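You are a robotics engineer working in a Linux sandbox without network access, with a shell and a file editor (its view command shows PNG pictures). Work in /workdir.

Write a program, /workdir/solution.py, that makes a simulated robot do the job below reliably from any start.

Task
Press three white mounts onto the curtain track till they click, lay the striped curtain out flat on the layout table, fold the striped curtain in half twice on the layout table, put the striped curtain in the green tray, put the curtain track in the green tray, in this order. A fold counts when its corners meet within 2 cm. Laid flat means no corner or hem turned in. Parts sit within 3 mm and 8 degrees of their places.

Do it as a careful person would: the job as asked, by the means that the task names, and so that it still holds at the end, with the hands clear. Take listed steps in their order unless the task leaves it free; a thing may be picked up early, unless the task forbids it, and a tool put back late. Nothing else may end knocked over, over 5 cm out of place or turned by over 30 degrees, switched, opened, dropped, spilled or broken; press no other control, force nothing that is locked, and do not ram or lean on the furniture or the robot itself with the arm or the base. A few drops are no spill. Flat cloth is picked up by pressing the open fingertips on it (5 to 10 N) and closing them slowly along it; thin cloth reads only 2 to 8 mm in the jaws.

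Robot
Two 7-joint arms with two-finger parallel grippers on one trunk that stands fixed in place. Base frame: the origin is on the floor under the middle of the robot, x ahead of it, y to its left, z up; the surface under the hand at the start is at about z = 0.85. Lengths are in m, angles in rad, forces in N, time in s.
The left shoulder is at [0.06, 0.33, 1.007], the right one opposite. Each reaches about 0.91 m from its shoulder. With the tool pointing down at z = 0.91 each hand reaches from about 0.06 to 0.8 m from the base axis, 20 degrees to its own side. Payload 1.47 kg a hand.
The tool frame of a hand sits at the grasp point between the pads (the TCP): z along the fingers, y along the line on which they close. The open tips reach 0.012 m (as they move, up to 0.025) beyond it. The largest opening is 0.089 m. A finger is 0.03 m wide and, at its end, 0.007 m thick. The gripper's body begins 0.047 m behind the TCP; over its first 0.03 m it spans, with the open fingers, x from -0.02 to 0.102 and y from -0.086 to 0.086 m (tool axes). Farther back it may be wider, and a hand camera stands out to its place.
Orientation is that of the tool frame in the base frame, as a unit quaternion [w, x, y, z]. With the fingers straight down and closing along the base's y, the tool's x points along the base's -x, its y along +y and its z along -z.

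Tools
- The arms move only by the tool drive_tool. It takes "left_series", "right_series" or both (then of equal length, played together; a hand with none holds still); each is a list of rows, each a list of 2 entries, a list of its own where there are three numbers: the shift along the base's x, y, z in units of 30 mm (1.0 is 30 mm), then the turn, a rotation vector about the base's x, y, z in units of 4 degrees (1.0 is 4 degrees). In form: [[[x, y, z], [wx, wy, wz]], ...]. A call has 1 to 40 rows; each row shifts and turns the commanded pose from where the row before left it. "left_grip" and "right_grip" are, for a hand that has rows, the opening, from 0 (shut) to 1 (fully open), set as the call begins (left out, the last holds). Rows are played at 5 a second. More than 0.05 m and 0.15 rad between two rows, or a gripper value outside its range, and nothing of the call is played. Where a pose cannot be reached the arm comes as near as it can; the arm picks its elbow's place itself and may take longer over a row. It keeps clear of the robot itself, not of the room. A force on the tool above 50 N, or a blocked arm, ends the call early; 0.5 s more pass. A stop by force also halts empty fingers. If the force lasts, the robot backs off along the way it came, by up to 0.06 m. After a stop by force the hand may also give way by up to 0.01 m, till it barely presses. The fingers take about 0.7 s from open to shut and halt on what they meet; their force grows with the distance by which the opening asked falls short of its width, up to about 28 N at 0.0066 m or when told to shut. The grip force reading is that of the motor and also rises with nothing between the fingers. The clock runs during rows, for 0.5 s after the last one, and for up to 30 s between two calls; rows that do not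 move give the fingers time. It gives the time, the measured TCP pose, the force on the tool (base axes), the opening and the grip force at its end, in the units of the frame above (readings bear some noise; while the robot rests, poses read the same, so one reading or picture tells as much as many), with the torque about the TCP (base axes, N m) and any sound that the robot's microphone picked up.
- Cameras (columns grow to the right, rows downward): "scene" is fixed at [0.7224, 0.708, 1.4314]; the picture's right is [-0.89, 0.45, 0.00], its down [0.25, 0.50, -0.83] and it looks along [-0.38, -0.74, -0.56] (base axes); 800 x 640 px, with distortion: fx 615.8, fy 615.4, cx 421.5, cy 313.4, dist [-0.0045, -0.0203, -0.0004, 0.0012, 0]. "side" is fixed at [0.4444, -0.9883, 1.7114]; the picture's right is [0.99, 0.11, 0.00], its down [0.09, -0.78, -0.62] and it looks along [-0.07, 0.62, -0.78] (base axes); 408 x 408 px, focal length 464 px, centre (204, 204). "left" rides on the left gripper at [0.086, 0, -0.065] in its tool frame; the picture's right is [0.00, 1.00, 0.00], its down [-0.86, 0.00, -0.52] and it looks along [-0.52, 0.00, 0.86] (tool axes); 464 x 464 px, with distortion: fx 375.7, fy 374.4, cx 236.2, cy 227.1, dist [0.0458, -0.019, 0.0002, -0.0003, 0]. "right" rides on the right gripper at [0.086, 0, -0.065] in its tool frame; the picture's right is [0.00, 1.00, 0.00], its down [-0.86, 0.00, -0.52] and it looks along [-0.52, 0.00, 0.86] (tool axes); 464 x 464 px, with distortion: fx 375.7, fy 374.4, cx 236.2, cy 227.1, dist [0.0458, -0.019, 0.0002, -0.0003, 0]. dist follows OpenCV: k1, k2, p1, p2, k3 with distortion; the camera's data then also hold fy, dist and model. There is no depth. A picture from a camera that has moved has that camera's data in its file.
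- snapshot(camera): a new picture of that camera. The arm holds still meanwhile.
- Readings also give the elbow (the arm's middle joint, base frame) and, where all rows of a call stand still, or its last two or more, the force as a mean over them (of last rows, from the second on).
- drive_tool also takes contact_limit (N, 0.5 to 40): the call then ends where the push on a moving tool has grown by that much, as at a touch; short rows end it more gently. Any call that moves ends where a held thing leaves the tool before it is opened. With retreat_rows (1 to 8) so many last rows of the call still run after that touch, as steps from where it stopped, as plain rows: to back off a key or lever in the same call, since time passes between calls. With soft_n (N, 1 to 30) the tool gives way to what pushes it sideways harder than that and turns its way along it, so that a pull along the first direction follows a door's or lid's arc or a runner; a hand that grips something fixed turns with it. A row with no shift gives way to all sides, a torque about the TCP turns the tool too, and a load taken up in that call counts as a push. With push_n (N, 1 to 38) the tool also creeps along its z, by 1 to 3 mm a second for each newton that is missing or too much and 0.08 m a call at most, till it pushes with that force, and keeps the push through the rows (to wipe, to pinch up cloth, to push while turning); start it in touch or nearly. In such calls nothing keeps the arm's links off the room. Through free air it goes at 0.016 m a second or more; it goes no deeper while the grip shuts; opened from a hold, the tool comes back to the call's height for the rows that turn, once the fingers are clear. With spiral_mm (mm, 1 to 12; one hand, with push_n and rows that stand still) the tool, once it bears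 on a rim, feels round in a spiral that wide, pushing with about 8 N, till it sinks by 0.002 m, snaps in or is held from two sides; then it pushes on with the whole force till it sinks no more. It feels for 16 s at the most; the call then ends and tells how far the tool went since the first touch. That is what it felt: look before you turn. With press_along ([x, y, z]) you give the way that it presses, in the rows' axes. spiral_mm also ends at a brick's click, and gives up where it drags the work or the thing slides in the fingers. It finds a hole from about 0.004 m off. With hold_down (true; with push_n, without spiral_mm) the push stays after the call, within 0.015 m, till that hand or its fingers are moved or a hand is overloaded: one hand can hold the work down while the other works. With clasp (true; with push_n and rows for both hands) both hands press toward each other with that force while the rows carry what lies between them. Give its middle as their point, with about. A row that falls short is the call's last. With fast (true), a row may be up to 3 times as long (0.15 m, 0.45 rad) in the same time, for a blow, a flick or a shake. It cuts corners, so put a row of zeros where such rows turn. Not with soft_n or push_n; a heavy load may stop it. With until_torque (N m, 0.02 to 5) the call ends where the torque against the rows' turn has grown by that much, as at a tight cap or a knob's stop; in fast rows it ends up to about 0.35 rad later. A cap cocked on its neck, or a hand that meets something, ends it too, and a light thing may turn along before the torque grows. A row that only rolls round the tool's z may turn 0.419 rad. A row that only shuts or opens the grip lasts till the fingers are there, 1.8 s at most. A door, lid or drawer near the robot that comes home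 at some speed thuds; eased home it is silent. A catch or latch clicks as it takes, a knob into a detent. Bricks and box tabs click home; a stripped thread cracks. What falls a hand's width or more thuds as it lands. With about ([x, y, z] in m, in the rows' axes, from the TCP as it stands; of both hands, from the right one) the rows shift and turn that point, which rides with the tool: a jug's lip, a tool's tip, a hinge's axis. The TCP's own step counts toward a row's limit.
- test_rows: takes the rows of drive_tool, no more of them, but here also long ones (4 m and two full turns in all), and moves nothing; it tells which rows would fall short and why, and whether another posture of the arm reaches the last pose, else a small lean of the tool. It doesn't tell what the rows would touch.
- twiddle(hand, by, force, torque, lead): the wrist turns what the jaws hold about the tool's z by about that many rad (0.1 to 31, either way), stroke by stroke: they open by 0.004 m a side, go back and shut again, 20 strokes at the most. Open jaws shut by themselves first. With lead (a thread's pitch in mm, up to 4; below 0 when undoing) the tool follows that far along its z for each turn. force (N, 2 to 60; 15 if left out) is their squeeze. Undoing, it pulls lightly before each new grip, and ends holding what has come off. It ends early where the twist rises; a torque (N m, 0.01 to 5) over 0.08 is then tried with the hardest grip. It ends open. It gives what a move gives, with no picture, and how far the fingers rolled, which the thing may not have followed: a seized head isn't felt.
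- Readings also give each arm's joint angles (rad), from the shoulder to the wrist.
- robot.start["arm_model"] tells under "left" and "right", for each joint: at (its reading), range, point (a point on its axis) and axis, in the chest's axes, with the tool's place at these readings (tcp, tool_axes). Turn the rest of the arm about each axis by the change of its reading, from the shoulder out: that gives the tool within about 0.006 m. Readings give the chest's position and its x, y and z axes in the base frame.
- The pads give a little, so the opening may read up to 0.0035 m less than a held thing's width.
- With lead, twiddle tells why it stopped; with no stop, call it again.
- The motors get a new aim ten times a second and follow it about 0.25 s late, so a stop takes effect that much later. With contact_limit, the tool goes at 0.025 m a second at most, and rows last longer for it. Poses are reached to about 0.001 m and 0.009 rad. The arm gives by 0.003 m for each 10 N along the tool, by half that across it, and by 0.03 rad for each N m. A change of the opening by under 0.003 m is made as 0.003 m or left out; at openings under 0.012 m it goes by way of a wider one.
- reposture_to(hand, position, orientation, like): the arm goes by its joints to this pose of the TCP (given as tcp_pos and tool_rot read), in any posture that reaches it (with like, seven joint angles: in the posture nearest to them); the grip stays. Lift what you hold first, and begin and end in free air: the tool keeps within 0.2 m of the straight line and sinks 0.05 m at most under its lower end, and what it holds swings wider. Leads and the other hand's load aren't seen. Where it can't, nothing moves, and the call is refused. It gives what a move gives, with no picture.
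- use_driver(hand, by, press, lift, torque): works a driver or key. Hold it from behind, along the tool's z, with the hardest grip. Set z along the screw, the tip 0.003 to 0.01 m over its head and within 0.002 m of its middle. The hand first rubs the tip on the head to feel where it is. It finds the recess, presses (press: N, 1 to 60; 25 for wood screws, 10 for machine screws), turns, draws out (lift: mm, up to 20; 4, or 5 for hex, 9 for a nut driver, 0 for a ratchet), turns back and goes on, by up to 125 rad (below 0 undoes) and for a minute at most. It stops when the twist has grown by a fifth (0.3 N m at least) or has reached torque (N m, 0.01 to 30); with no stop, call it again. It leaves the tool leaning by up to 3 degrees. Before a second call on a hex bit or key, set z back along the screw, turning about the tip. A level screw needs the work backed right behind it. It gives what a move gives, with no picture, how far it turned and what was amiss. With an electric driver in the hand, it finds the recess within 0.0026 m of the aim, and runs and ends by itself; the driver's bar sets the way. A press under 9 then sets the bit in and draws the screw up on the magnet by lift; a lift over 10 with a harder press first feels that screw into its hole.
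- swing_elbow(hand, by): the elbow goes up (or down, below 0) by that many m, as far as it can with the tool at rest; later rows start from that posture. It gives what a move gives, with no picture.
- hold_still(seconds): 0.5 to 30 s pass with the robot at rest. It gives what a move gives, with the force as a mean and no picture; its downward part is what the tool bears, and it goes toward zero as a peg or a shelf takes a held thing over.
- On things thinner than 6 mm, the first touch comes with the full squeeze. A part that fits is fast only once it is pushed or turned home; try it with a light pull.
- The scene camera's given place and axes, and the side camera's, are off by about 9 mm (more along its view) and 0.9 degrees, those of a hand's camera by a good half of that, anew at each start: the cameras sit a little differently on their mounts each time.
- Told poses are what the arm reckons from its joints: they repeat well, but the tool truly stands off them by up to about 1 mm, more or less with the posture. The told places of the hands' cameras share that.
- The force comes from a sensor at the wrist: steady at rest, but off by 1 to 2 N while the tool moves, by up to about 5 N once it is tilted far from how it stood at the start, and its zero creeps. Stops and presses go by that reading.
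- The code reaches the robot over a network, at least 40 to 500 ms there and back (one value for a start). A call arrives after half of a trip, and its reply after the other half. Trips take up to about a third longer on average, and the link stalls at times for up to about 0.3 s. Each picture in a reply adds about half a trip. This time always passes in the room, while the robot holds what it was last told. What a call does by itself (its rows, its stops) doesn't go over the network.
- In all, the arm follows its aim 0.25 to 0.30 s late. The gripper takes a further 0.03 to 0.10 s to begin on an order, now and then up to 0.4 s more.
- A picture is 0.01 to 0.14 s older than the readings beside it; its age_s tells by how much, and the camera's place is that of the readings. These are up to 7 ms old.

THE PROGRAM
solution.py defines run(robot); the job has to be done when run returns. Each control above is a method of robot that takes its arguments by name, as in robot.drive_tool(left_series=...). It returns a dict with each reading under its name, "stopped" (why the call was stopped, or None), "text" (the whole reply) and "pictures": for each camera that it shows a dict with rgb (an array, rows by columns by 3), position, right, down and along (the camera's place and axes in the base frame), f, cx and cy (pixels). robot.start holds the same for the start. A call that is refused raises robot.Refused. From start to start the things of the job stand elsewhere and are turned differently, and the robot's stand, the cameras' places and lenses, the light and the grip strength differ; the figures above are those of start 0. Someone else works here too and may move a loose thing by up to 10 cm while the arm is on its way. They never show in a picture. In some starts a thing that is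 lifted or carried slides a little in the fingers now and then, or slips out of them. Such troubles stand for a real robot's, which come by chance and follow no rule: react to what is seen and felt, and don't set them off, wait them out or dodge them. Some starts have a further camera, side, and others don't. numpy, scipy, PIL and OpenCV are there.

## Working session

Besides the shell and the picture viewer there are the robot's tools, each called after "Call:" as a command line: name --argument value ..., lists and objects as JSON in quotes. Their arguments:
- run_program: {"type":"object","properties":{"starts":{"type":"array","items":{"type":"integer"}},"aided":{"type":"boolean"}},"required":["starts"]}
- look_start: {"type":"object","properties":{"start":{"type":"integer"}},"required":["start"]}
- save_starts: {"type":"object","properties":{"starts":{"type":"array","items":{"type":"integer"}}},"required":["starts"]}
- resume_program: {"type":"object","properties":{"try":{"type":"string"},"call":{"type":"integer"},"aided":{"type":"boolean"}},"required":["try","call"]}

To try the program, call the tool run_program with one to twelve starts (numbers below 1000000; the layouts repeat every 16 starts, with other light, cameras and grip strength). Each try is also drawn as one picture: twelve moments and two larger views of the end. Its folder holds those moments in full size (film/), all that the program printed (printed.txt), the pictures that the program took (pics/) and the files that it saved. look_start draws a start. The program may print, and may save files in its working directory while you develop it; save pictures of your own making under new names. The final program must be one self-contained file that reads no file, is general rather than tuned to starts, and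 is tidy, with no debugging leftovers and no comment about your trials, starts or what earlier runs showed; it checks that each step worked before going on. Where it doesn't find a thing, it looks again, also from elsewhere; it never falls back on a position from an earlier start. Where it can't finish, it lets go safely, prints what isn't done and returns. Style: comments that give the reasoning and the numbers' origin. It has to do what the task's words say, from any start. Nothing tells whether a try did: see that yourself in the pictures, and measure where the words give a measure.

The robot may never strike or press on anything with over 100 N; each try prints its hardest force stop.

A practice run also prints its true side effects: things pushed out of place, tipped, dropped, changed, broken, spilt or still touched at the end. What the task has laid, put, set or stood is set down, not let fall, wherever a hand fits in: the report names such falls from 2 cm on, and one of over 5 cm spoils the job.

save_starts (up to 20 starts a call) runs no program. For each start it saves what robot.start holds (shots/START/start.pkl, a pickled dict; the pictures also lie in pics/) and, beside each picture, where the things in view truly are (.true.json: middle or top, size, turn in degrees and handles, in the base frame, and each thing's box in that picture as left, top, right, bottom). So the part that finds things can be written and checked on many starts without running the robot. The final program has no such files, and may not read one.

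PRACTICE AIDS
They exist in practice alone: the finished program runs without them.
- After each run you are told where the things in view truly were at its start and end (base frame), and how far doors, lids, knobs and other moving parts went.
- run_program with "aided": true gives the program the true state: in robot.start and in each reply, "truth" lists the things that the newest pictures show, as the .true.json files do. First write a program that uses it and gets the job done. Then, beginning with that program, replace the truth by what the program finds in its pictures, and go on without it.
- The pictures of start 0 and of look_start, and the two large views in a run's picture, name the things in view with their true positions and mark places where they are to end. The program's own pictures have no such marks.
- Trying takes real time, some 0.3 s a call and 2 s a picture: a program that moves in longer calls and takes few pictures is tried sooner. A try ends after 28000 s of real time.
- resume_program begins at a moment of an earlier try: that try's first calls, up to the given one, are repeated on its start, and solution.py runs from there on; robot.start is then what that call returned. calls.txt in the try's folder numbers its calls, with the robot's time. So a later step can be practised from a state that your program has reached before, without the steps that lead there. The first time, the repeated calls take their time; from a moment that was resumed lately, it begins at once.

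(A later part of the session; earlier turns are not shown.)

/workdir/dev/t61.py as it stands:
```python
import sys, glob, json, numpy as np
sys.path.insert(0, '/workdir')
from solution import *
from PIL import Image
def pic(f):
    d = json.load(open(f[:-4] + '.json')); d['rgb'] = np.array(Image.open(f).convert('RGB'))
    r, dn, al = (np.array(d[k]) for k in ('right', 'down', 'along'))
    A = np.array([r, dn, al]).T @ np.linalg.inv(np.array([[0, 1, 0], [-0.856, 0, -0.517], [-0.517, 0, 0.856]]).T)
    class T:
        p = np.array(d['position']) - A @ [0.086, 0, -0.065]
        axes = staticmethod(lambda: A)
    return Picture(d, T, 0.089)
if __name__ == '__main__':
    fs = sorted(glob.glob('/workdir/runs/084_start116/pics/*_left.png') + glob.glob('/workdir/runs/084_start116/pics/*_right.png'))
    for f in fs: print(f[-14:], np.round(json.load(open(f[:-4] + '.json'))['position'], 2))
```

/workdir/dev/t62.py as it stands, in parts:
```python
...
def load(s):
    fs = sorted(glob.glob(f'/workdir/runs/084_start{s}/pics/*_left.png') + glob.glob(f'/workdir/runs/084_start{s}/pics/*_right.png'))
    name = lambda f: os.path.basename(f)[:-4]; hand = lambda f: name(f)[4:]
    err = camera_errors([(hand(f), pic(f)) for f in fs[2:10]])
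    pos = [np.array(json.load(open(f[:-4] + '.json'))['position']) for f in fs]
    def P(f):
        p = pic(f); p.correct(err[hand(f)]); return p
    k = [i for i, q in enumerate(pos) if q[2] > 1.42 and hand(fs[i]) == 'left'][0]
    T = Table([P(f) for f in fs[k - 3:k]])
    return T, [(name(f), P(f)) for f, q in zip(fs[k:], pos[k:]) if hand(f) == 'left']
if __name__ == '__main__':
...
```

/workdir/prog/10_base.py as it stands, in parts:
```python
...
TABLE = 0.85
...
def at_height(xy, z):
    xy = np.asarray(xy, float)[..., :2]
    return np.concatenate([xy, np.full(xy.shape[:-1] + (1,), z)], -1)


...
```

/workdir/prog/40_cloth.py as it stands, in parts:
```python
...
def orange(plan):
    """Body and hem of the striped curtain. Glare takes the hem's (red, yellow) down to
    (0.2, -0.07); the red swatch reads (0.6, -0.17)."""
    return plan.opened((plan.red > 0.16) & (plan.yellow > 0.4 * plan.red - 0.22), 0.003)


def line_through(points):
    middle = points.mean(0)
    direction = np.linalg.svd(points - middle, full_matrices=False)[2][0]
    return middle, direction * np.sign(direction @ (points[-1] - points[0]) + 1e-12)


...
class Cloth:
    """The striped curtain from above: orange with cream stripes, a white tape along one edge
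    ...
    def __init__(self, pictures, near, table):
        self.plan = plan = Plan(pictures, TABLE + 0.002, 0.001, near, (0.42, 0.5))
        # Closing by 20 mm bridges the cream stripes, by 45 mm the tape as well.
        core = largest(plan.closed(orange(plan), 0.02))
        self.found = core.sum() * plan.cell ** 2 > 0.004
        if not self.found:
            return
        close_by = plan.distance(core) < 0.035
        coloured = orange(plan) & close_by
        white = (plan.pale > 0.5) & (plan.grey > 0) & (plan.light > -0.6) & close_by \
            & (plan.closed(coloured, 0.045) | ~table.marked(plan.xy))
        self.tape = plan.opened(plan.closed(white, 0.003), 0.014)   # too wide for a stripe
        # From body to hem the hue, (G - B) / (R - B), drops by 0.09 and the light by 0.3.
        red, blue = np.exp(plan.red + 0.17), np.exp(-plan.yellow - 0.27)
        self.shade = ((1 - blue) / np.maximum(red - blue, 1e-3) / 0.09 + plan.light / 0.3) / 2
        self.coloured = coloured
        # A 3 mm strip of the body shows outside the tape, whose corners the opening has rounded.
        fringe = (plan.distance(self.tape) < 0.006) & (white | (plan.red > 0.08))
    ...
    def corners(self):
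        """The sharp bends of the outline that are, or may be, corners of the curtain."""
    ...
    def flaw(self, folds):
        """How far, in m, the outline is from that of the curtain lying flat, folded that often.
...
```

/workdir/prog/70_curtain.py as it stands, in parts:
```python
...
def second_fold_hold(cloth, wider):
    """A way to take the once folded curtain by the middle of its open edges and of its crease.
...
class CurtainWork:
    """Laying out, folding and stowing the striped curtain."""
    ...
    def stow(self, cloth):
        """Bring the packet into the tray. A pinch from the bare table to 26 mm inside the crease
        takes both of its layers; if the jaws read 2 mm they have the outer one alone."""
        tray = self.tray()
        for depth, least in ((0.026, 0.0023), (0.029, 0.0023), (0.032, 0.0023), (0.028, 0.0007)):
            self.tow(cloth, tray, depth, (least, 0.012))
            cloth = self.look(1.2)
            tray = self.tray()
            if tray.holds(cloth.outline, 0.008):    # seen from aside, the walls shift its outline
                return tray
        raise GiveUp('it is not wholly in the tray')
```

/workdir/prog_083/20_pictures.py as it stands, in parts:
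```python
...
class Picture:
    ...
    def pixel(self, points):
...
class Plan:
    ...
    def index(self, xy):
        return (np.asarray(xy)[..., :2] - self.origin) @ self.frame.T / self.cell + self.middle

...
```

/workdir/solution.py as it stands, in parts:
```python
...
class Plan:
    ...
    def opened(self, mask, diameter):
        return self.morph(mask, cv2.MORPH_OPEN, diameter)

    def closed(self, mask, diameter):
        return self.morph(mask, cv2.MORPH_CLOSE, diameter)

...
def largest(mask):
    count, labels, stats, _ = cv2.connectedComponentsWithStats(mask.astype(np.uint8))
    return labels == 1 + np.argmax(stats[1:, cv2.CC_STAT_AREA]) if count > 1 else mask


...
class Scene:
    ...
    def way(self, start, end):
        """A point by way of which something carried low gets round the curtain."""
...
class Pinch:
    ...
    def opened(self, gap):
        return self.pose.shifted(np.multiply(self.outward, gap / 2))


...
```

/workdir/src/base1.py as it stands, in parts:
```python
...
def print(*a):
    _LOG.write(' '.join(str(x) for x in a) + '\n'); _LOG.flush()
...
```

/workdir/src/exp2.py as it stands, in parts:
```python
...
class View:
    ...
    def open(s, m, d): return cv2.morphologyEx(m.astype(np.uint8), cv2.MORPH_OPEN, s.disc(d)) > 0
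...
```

```bash
cd /workdir && cp -r prog prog_084 && cp solution.py dev/sol084.py && python - <<'E'
s = open('prog/40_cloth.py').read()
s = s.replace('''def line_through(points):''', '''def washed_out(plan):
    """The body where glare fades it, down to (0.06, 0.15); wood stays under (0.06, 0.08)."""
    return plan.opened((plan.red > 0.04) & (plan.red < 0.17) & (abs(plan.yellow - 0.22) < 0.1)
                       & (plan.light > -0.15), 0.008)


def line_through(points):''', 1)
s = s.replace('''        # Closing by 20 mm bridges the cream stripes, by 45 mm the tape as well.
        core = largest(plan.closed(orange(plan), 0.02))
''', '''        coloured = orange(plan) | washed_out(plan)
        # Closing by 20 mm bridges the cream stripes, by 45 mm the tape as well.
        core = largest(plan.closed(coloured, 0.02))
''', 1)
s = s.replace("        coloured = orange(plan) & close_by\n", "        coloured &= close_by\n", 1)
open('prog/40_cloth.py', 'w').write(s)
E
cat prog/*.py > dev/solnew.py; diff solution.py dev/solnew.py
cd dev && cat > t64.py <<'E'
from t62 import *
import solnew, sol084
cv2.setNumThreads(1)
def job(s):
    T, ps = load(s); out = []; same = 0
    for n, p in ps:
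        near = (p.position[0] + 0.05, p.position[1])
        a, b = sol084.Cloth([p], near, T), solnew.Cloth([p], near, T)
        if not (a.found and b.found): out.append(f'{s} {n} found {a.found} {b.found}'); continue
        d = int((a.body ^ b.body).sum())
        if d == 0 and (a.coloured == b.coloured).all(): same += 1; continue
        f = lambda c: [round(1000 * min(c.flaw(k), 9), 1) for k in range(3)]
        cs = lambda c: ''.join(str(int(k.clear)) for k in c.corners())
        out.append(f'{s} {n} body diff {d} old {f(a)} {cs(a)} new {f(b)} {cs(b)}')
    return f'{s}: {same} of {len(ps)} identical\n' + '\n'.join(out)
if __name__ == '__main__':
    with Pool(2) as P:
        for r in P.imap(job, range(112, 124)): print(r.strip(), flush=True)
E
time timeout 150 python t64.py
```

```text
608a609,614
> def washed_out(plan):
>     """The body where glare fades it, down to (0.06, 0.15); wood stays under (0.06, 0.08)."""
>     return plan.opened((plan.red > 0.04) & (plan.red < 0.17) & (abs(plan.yellow - 0.22) < 0.1)
>                        & (plan.light > -0.15), 0.008)
> 
> 
635a642
>         coloured = orange(plan) | washed_out(plan)
637c644
<         core = largest(plan.closed(orange(plan), 0.02))
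---
>         core = largest(plan.closed(coloured, 0.02))
642c649
<         coloured = orange(plan) & close_by
---
>         coloured &= close_by
112: 11 of 11 identical
113: 9 of 9 identical
114: 9 of 9 identical
115: 26 of 27 identical
115 208_left body diff 0 old [9000, 9000, 9000] 1101 new [9000, 9000, 9000] 1101
116: 4 of 17 identical
116 157_left body diff 357 old [np.float64(240.6), np.float64(167.6), np.float64(49.5)] 0000000 new [np.float64(231.7), np.float64(158.7), np.float64(49.3)] 0000000
116 173_left body diff 0 old [9000, 9000, 9000] 0010 new [9000, 9000, 9000] 0010
116 209_left body diff 815 old [9000, 9000, 9000] 0000 new [9000, 9000, 9000] 0001
116 211_left body diff 0 old [np.float64(7.8), np.float64(123.4), np.float64(207.8)] 1100 new [np.float64(7.8), np.float64(123.4), np.float64(207.8)] 1101
116 220_left body diff 0 old [np.float64(7.1), np.float64(126.1), np.float64(201.0)] 1100 new [np.float64(7.1), np.float64(126.1), np.float64(201.0)] 1101
116 238_left body diff 15604 old [np.float64(185.3), np.float64(126.7), np.float64(126.7)] 100000000 new [np.float64(122.6), np.float64(3.7), np.float64(128.0)] 1001
116 240_left body diff 14 old [np.float64(122.2), np.float64(5.9), np.float64(127.8)] 1001 new [np.float64(122.1), np.float64(4.3), np.float64(127.8)] 1001
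116 264_left body diff 0 old [np.float64(198.5), np.float64(79.5), np.float64(140.0)] 0000 new [np.float64(198.5), np.float64(79.5), np.float64(140.0)] 0011
116 287_left body diff 0 old [9000, 9000, 9000] 1000 new [9000, 9000, 9000] 1000
116 320_left body diff 14779 old [9000, 9000, 9000] 1110000 new [9000, 9000, 9000] 1111
116 322_left body diff 0 old [np.float64(12.0), np.float64(123.3), np.float64(204.3)] 1111 new [np.float64(12.0), np.float64(123.3), np.float64(204.3)] 1111
116 331_left body diff 576 old [np.float64(22.1), np.float64(124.6), np.float64(203.7)] 11100 new [np.float64(13.9), np.float64(124.0), np.float64(203.3)] 1111
116 348_left body diff 20548 old [np.float64(200.6), np.float64(101.7), np.float64(144.9)] 10000000000 new [np.float64(135.6), np.float64(30.8), np.float64(126.2)] 100000
117: 8 of 8 identical
118: 9 of 9 identical
119: 9 of 9 identical
120: 9 of 11 identical
120 292_left found False False
120 299_left found False False
121: 8 of 8 identical
122: 9 of 9 identical
123: 7 of 8 identical
123 202_left body diff 0 old [np.float64(7.2), np.float64(126.2), np.float64(206.8)] 1111 new [np.float64(7.2), np.float64(126.2), np.float64(206.8)] 1111
real	1m11.544s
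user	2m9.461s
sys	0m5.677s
```

```bash
cd /workdir/dev && cat > t65.py <<'E'
from t62 import *
import solnew
T, ps = load(116); ims = []
for n, p in ps:
    if n[:3] in ('238', '348'):
        c = solnew.Cloth([p], (0.37, 0), T); print(n, c.flaw(1))
        raw = np.array(Image.open(f'/workdir/runs/084_start116/pics/{n}.png').convert('RGB')); im = cv2.resize(raw, None, fx=2, fy=2)
        for q, s in zip(p.pixel(at_height(c.outline, TABLE)), c.sure): cv2.circle(im, tuple((2 * q).astype(int).tolist()), 0, (0, 0, 255) if s else (0, 255, 0))
        ims.append(im[80:580, 160:760])
for v in (127, 150, 175, 200): print([(round(float(p.red[v, u]), 2), round(float(p.yellow[v, u]), 2), round(float(p.light[v, u]), 2)) for u in (126, 136, 146, 155, 170, 190)])
Image.fromarray(np.hstack(ims)).save('/tmp/o.png')
E
timeout 60 python t65.py
```

```text
238_left 0.004406728261432067
348_left 0.03182049487592668
[(-0.23, -0.36, 0.3), (-0.23, -0.35, 0.3), (0.18, 0.28, -0.1), (0.1, 0.23, -0.05), (0.05, 0.14, -0.0), (0.12, 0.21, -0.06)]
[(-0.23, -0.34, 0.3), (-0.23, -0.33, 0.29), (0.2, 0.29, -0.11), (0.16, 0.29, -0.09), (0.11, 0.23, -0.05), (0.13, 0.26, -0.07)]
[(-0.24, -0.35, 0.3), (-0.23, -0.36, 0.3), (0.22, 0.33, -0.13), (0.16, 0.27, -0.08), (0.09, 0.2, -0.04), (0.13, 0.24, -0.06)]
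[(-0.24, -0.35, 0.3), (-0.23, -0.34, 0.29), (0.22, 0.36, -0.13), (0.13, 0.22, -0.06), (0.06, 0.16, -0.01), (0.09, 0.19, -0.04)]
```

View /tmp/o.png

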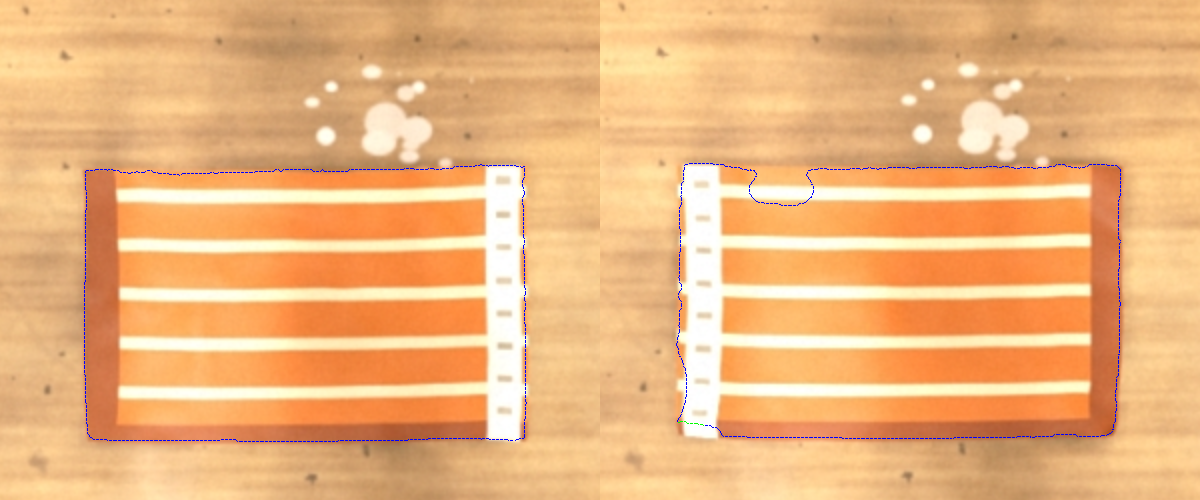

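```bash
cd /workdir && python - <<'E'
s = open('prog/40_cloth.py').read()
a = s.index('def washed_out'); b = s.index('def line_through')
s = s[:a] + '''def washed_out(plan):
    """The body where glare fades it, down to (0.04, 0.12); wood's yellow stays under 0.08."""
    return plan.opened((plan.red > 0.02) & (plan.red < 0.17) & (abs(plan.yellow - 0.21) < 0.11)
                       & (plan.light > -0.15), 0.006)


''' + s[b:]
open('prog/40_cloth.py', 'w').write(s)
E
cat prog/*.py > dev/solnew.py
cd dev && python - <<'E'
s = open('t64.py').read()
s = s.replace("f = lambda c: [round(1000 * min(c.flaw(k), 9), 1) for k in range(3)]", "f = lambda c: [round(1000 * float(min(c.flaw(k), 9)), 1) for k in range(3)]")
s = s.replace("    return f'{s}: {same}", """    for n, p in load.right:
        if abs(p.position[2] - 1.3) < 0.01:
            a, b = (m.Cloth([p], (p.position[0] + 0.05, p.position[1]), T) for m in (sol084, solnew))
            if a.found: out.append(f'   tray view {n} diff {int((a.body ^ b.body).sum())} flaw2 {1000 * b.flaw(2):.1f}')
    return f'{s}: {same}""")
open('t64.py', 'w').write(s)
s = open('t62.py').read()
s = s.replace("    return T, [", "    load.right = [(name(f), P(f)) for f in fs[k:] if hand(f) == 'right']\n    return T, [")
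open('t62.py', 'w').write(s)
E
time timeout 150 python t64.py
```

```text
112: 11 of 11 identical
   tray view 317_right diff 0 flaw2 13.6
113: 9 of 9 identical
   tray view 258_right diff 0 flaw2 4.3
114: 9 of 9 identical
115: 26 of 27 identical
115 208_left body diff 0 old [9000.0, 9000.0, 9000.0] 1101 new [9000.0, 9000.0, 9000.0] 1101
   tray view 526_right diff 0 flaw2 inf
116: 4 of 17 identical
116 157_left body diff 419 old [240.6, 167.6, 49.5] 0000000 new [231.0, 158.0, 48.2] 000000
116 173_left body diff 0 old [9000.0, 9000.0, 9000.0] 0010 new [9000.0, 9000.0, 9000.0] 0010
116 209_left body diff 1047 old [9000.0, 9000.0, 9000.0] 0000 new [9000.0, 9000.0, 9000.0] 0001
116 211_left body diff 0 old [7.8, 123.4, 207.8] 1100 new [7.8, 123.4, 207.8] 1101
116 220_left body diff 0 old [7.1, 126.1, 201.0] 1100 new [7.1, 126.1, 201.0] 1101
116 238_left body diff 15623 old [185.3, 126.7, 126.7] 100000000 new [122.4, 3.7, 128.0] 1001
116 240_left body diff 28 old [122.2, 5.9, 127.8] 1001 new [122.1, 4.4, 127.8] 1001
116 264_left body diff 0 old [198.5, 79.5, 140.0] 0000 new [198.5, 79.5, 140.0] 0011
116 287_left body diff 0 old [9000.0, 9000.0, 9000.0] 1000 new [9000.0, 9000.0, 9000.0] 1000
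116 320_left body diff 14825 old [9000.0, 9000.0, 9000.0] 1110000 new [9000.0, 9000.0, 9000.0] 1111
116 322_left body diff 0 old [12.0, 123.3, 204.3] 1111 new [12.0, 123.3, 204.3] 1111
116 331_left body diff 622 old [22.1, 124.6, 203.7] 11100 new [14.3, 124.4, 203.3] 1111
116 348_left body diff 21888 old [200.6, 101.7, 144.9] 10000000000 new [121.7, 15.0, 127.4] 1000
117: 8 of 8 identical
   tray view 269_right diff 0 flaw2 19.8
118: 9 of 9 identical
   tray view 316_right diff 0 flaw2 5.6
119: 8 of 9 identical
119 237_left body diff 0 old [7.9, 125.6, 201.7] 1111 new [7.9, 125.6, 201.7] 1111
   tray view 294_right diff 0 flaw2 5.5
120: 9 of 11 identical
120 292_left found False False
120 299_left found False False
   tray view 285_right diff 0 flaw2 8.9
121: 8 of 8 identical
   tray view 277_right diff 0 flaw2 4.9
122: 9 of 9 identical
   tray view 268_right diff 0 flaw2 12.3
123: 7 of 8 identical
123 202_left body diff 0 old [7.2, 126.2, 206.8] 1111 new [7.2, 126.2, 206.8] 1111
   tray view 268_right diff 0 flaw2 6.3
real	1m10.419s
user	2m8.424s
sys	0m5.585s
```

```bash
cd /workdir && python - <<'E'
s = open('prog/70_curtain.py').read()
old = """shift its outline
                return tray
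"""
assert s.count(old) == 1
s = s.replace(old, """shift its outline
                if least < 0.002:
                    print('The curtain was hard to take; its corners may have parted on the way.')
                return tray
""")
open('prog/70_curtain.py', 'w').write(s)
E
cat prog/*.py > solution.py && diff runs/084_start113/solution.py solution.py; cd dev && timeout 60 python - <<'E'
from t62 import *
import solution
T, ps = load(116); p = dict(ps)['238_left']; c = solution.Cloth([p], (0.37, 0), T)
print(solution.__file__, round(1000 * c.flaw(1), 1), solution.second_fold_hold(c, 0) is not None)
class A: pass
for hits in (1, 4):
    W = solution.CurtainWork(A(), T); n = []
    class Tr:
        def holds(s, *a): return len(n) >= hits
    W.tray = Tr; W.tow = lambda *a: n.append(a); W.look = lambda h: c
    print(hits, W.stow(c) is not None)
E
```

```text
608a609,614
> def washed_out(plan):
>     """The body where glare fades it, down to (0.04, 0.12); wood's yellow stays under 0.08."""
>     return plan.opened((plan.red > 0.02) & (plan.red < 0.17) & (abs(plan.yellow - 0.21) < 0.11)
>                        & (plan.light > -0.15), 0.006)
> 
> 
635a642
>         coloured = orange(plan) | washed_out(plan)
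637c644
<         core = largest(plan.closed(orange(plan), 0.02))
---
>         core = largest(plan.closed(coloured, 0.02))
642c649
<         coloured = orange(plan) & close_by
---
>         coloured &= close_by
1928a1936,1937
>                 if least < 0.002:
>                     print('The curtain was hard to take; its corners may have parted on the way.')
/workdir/solution.py 4.2 True
1 True
The curtain was hard to take; its corners may have parted on the way.
4 True
```

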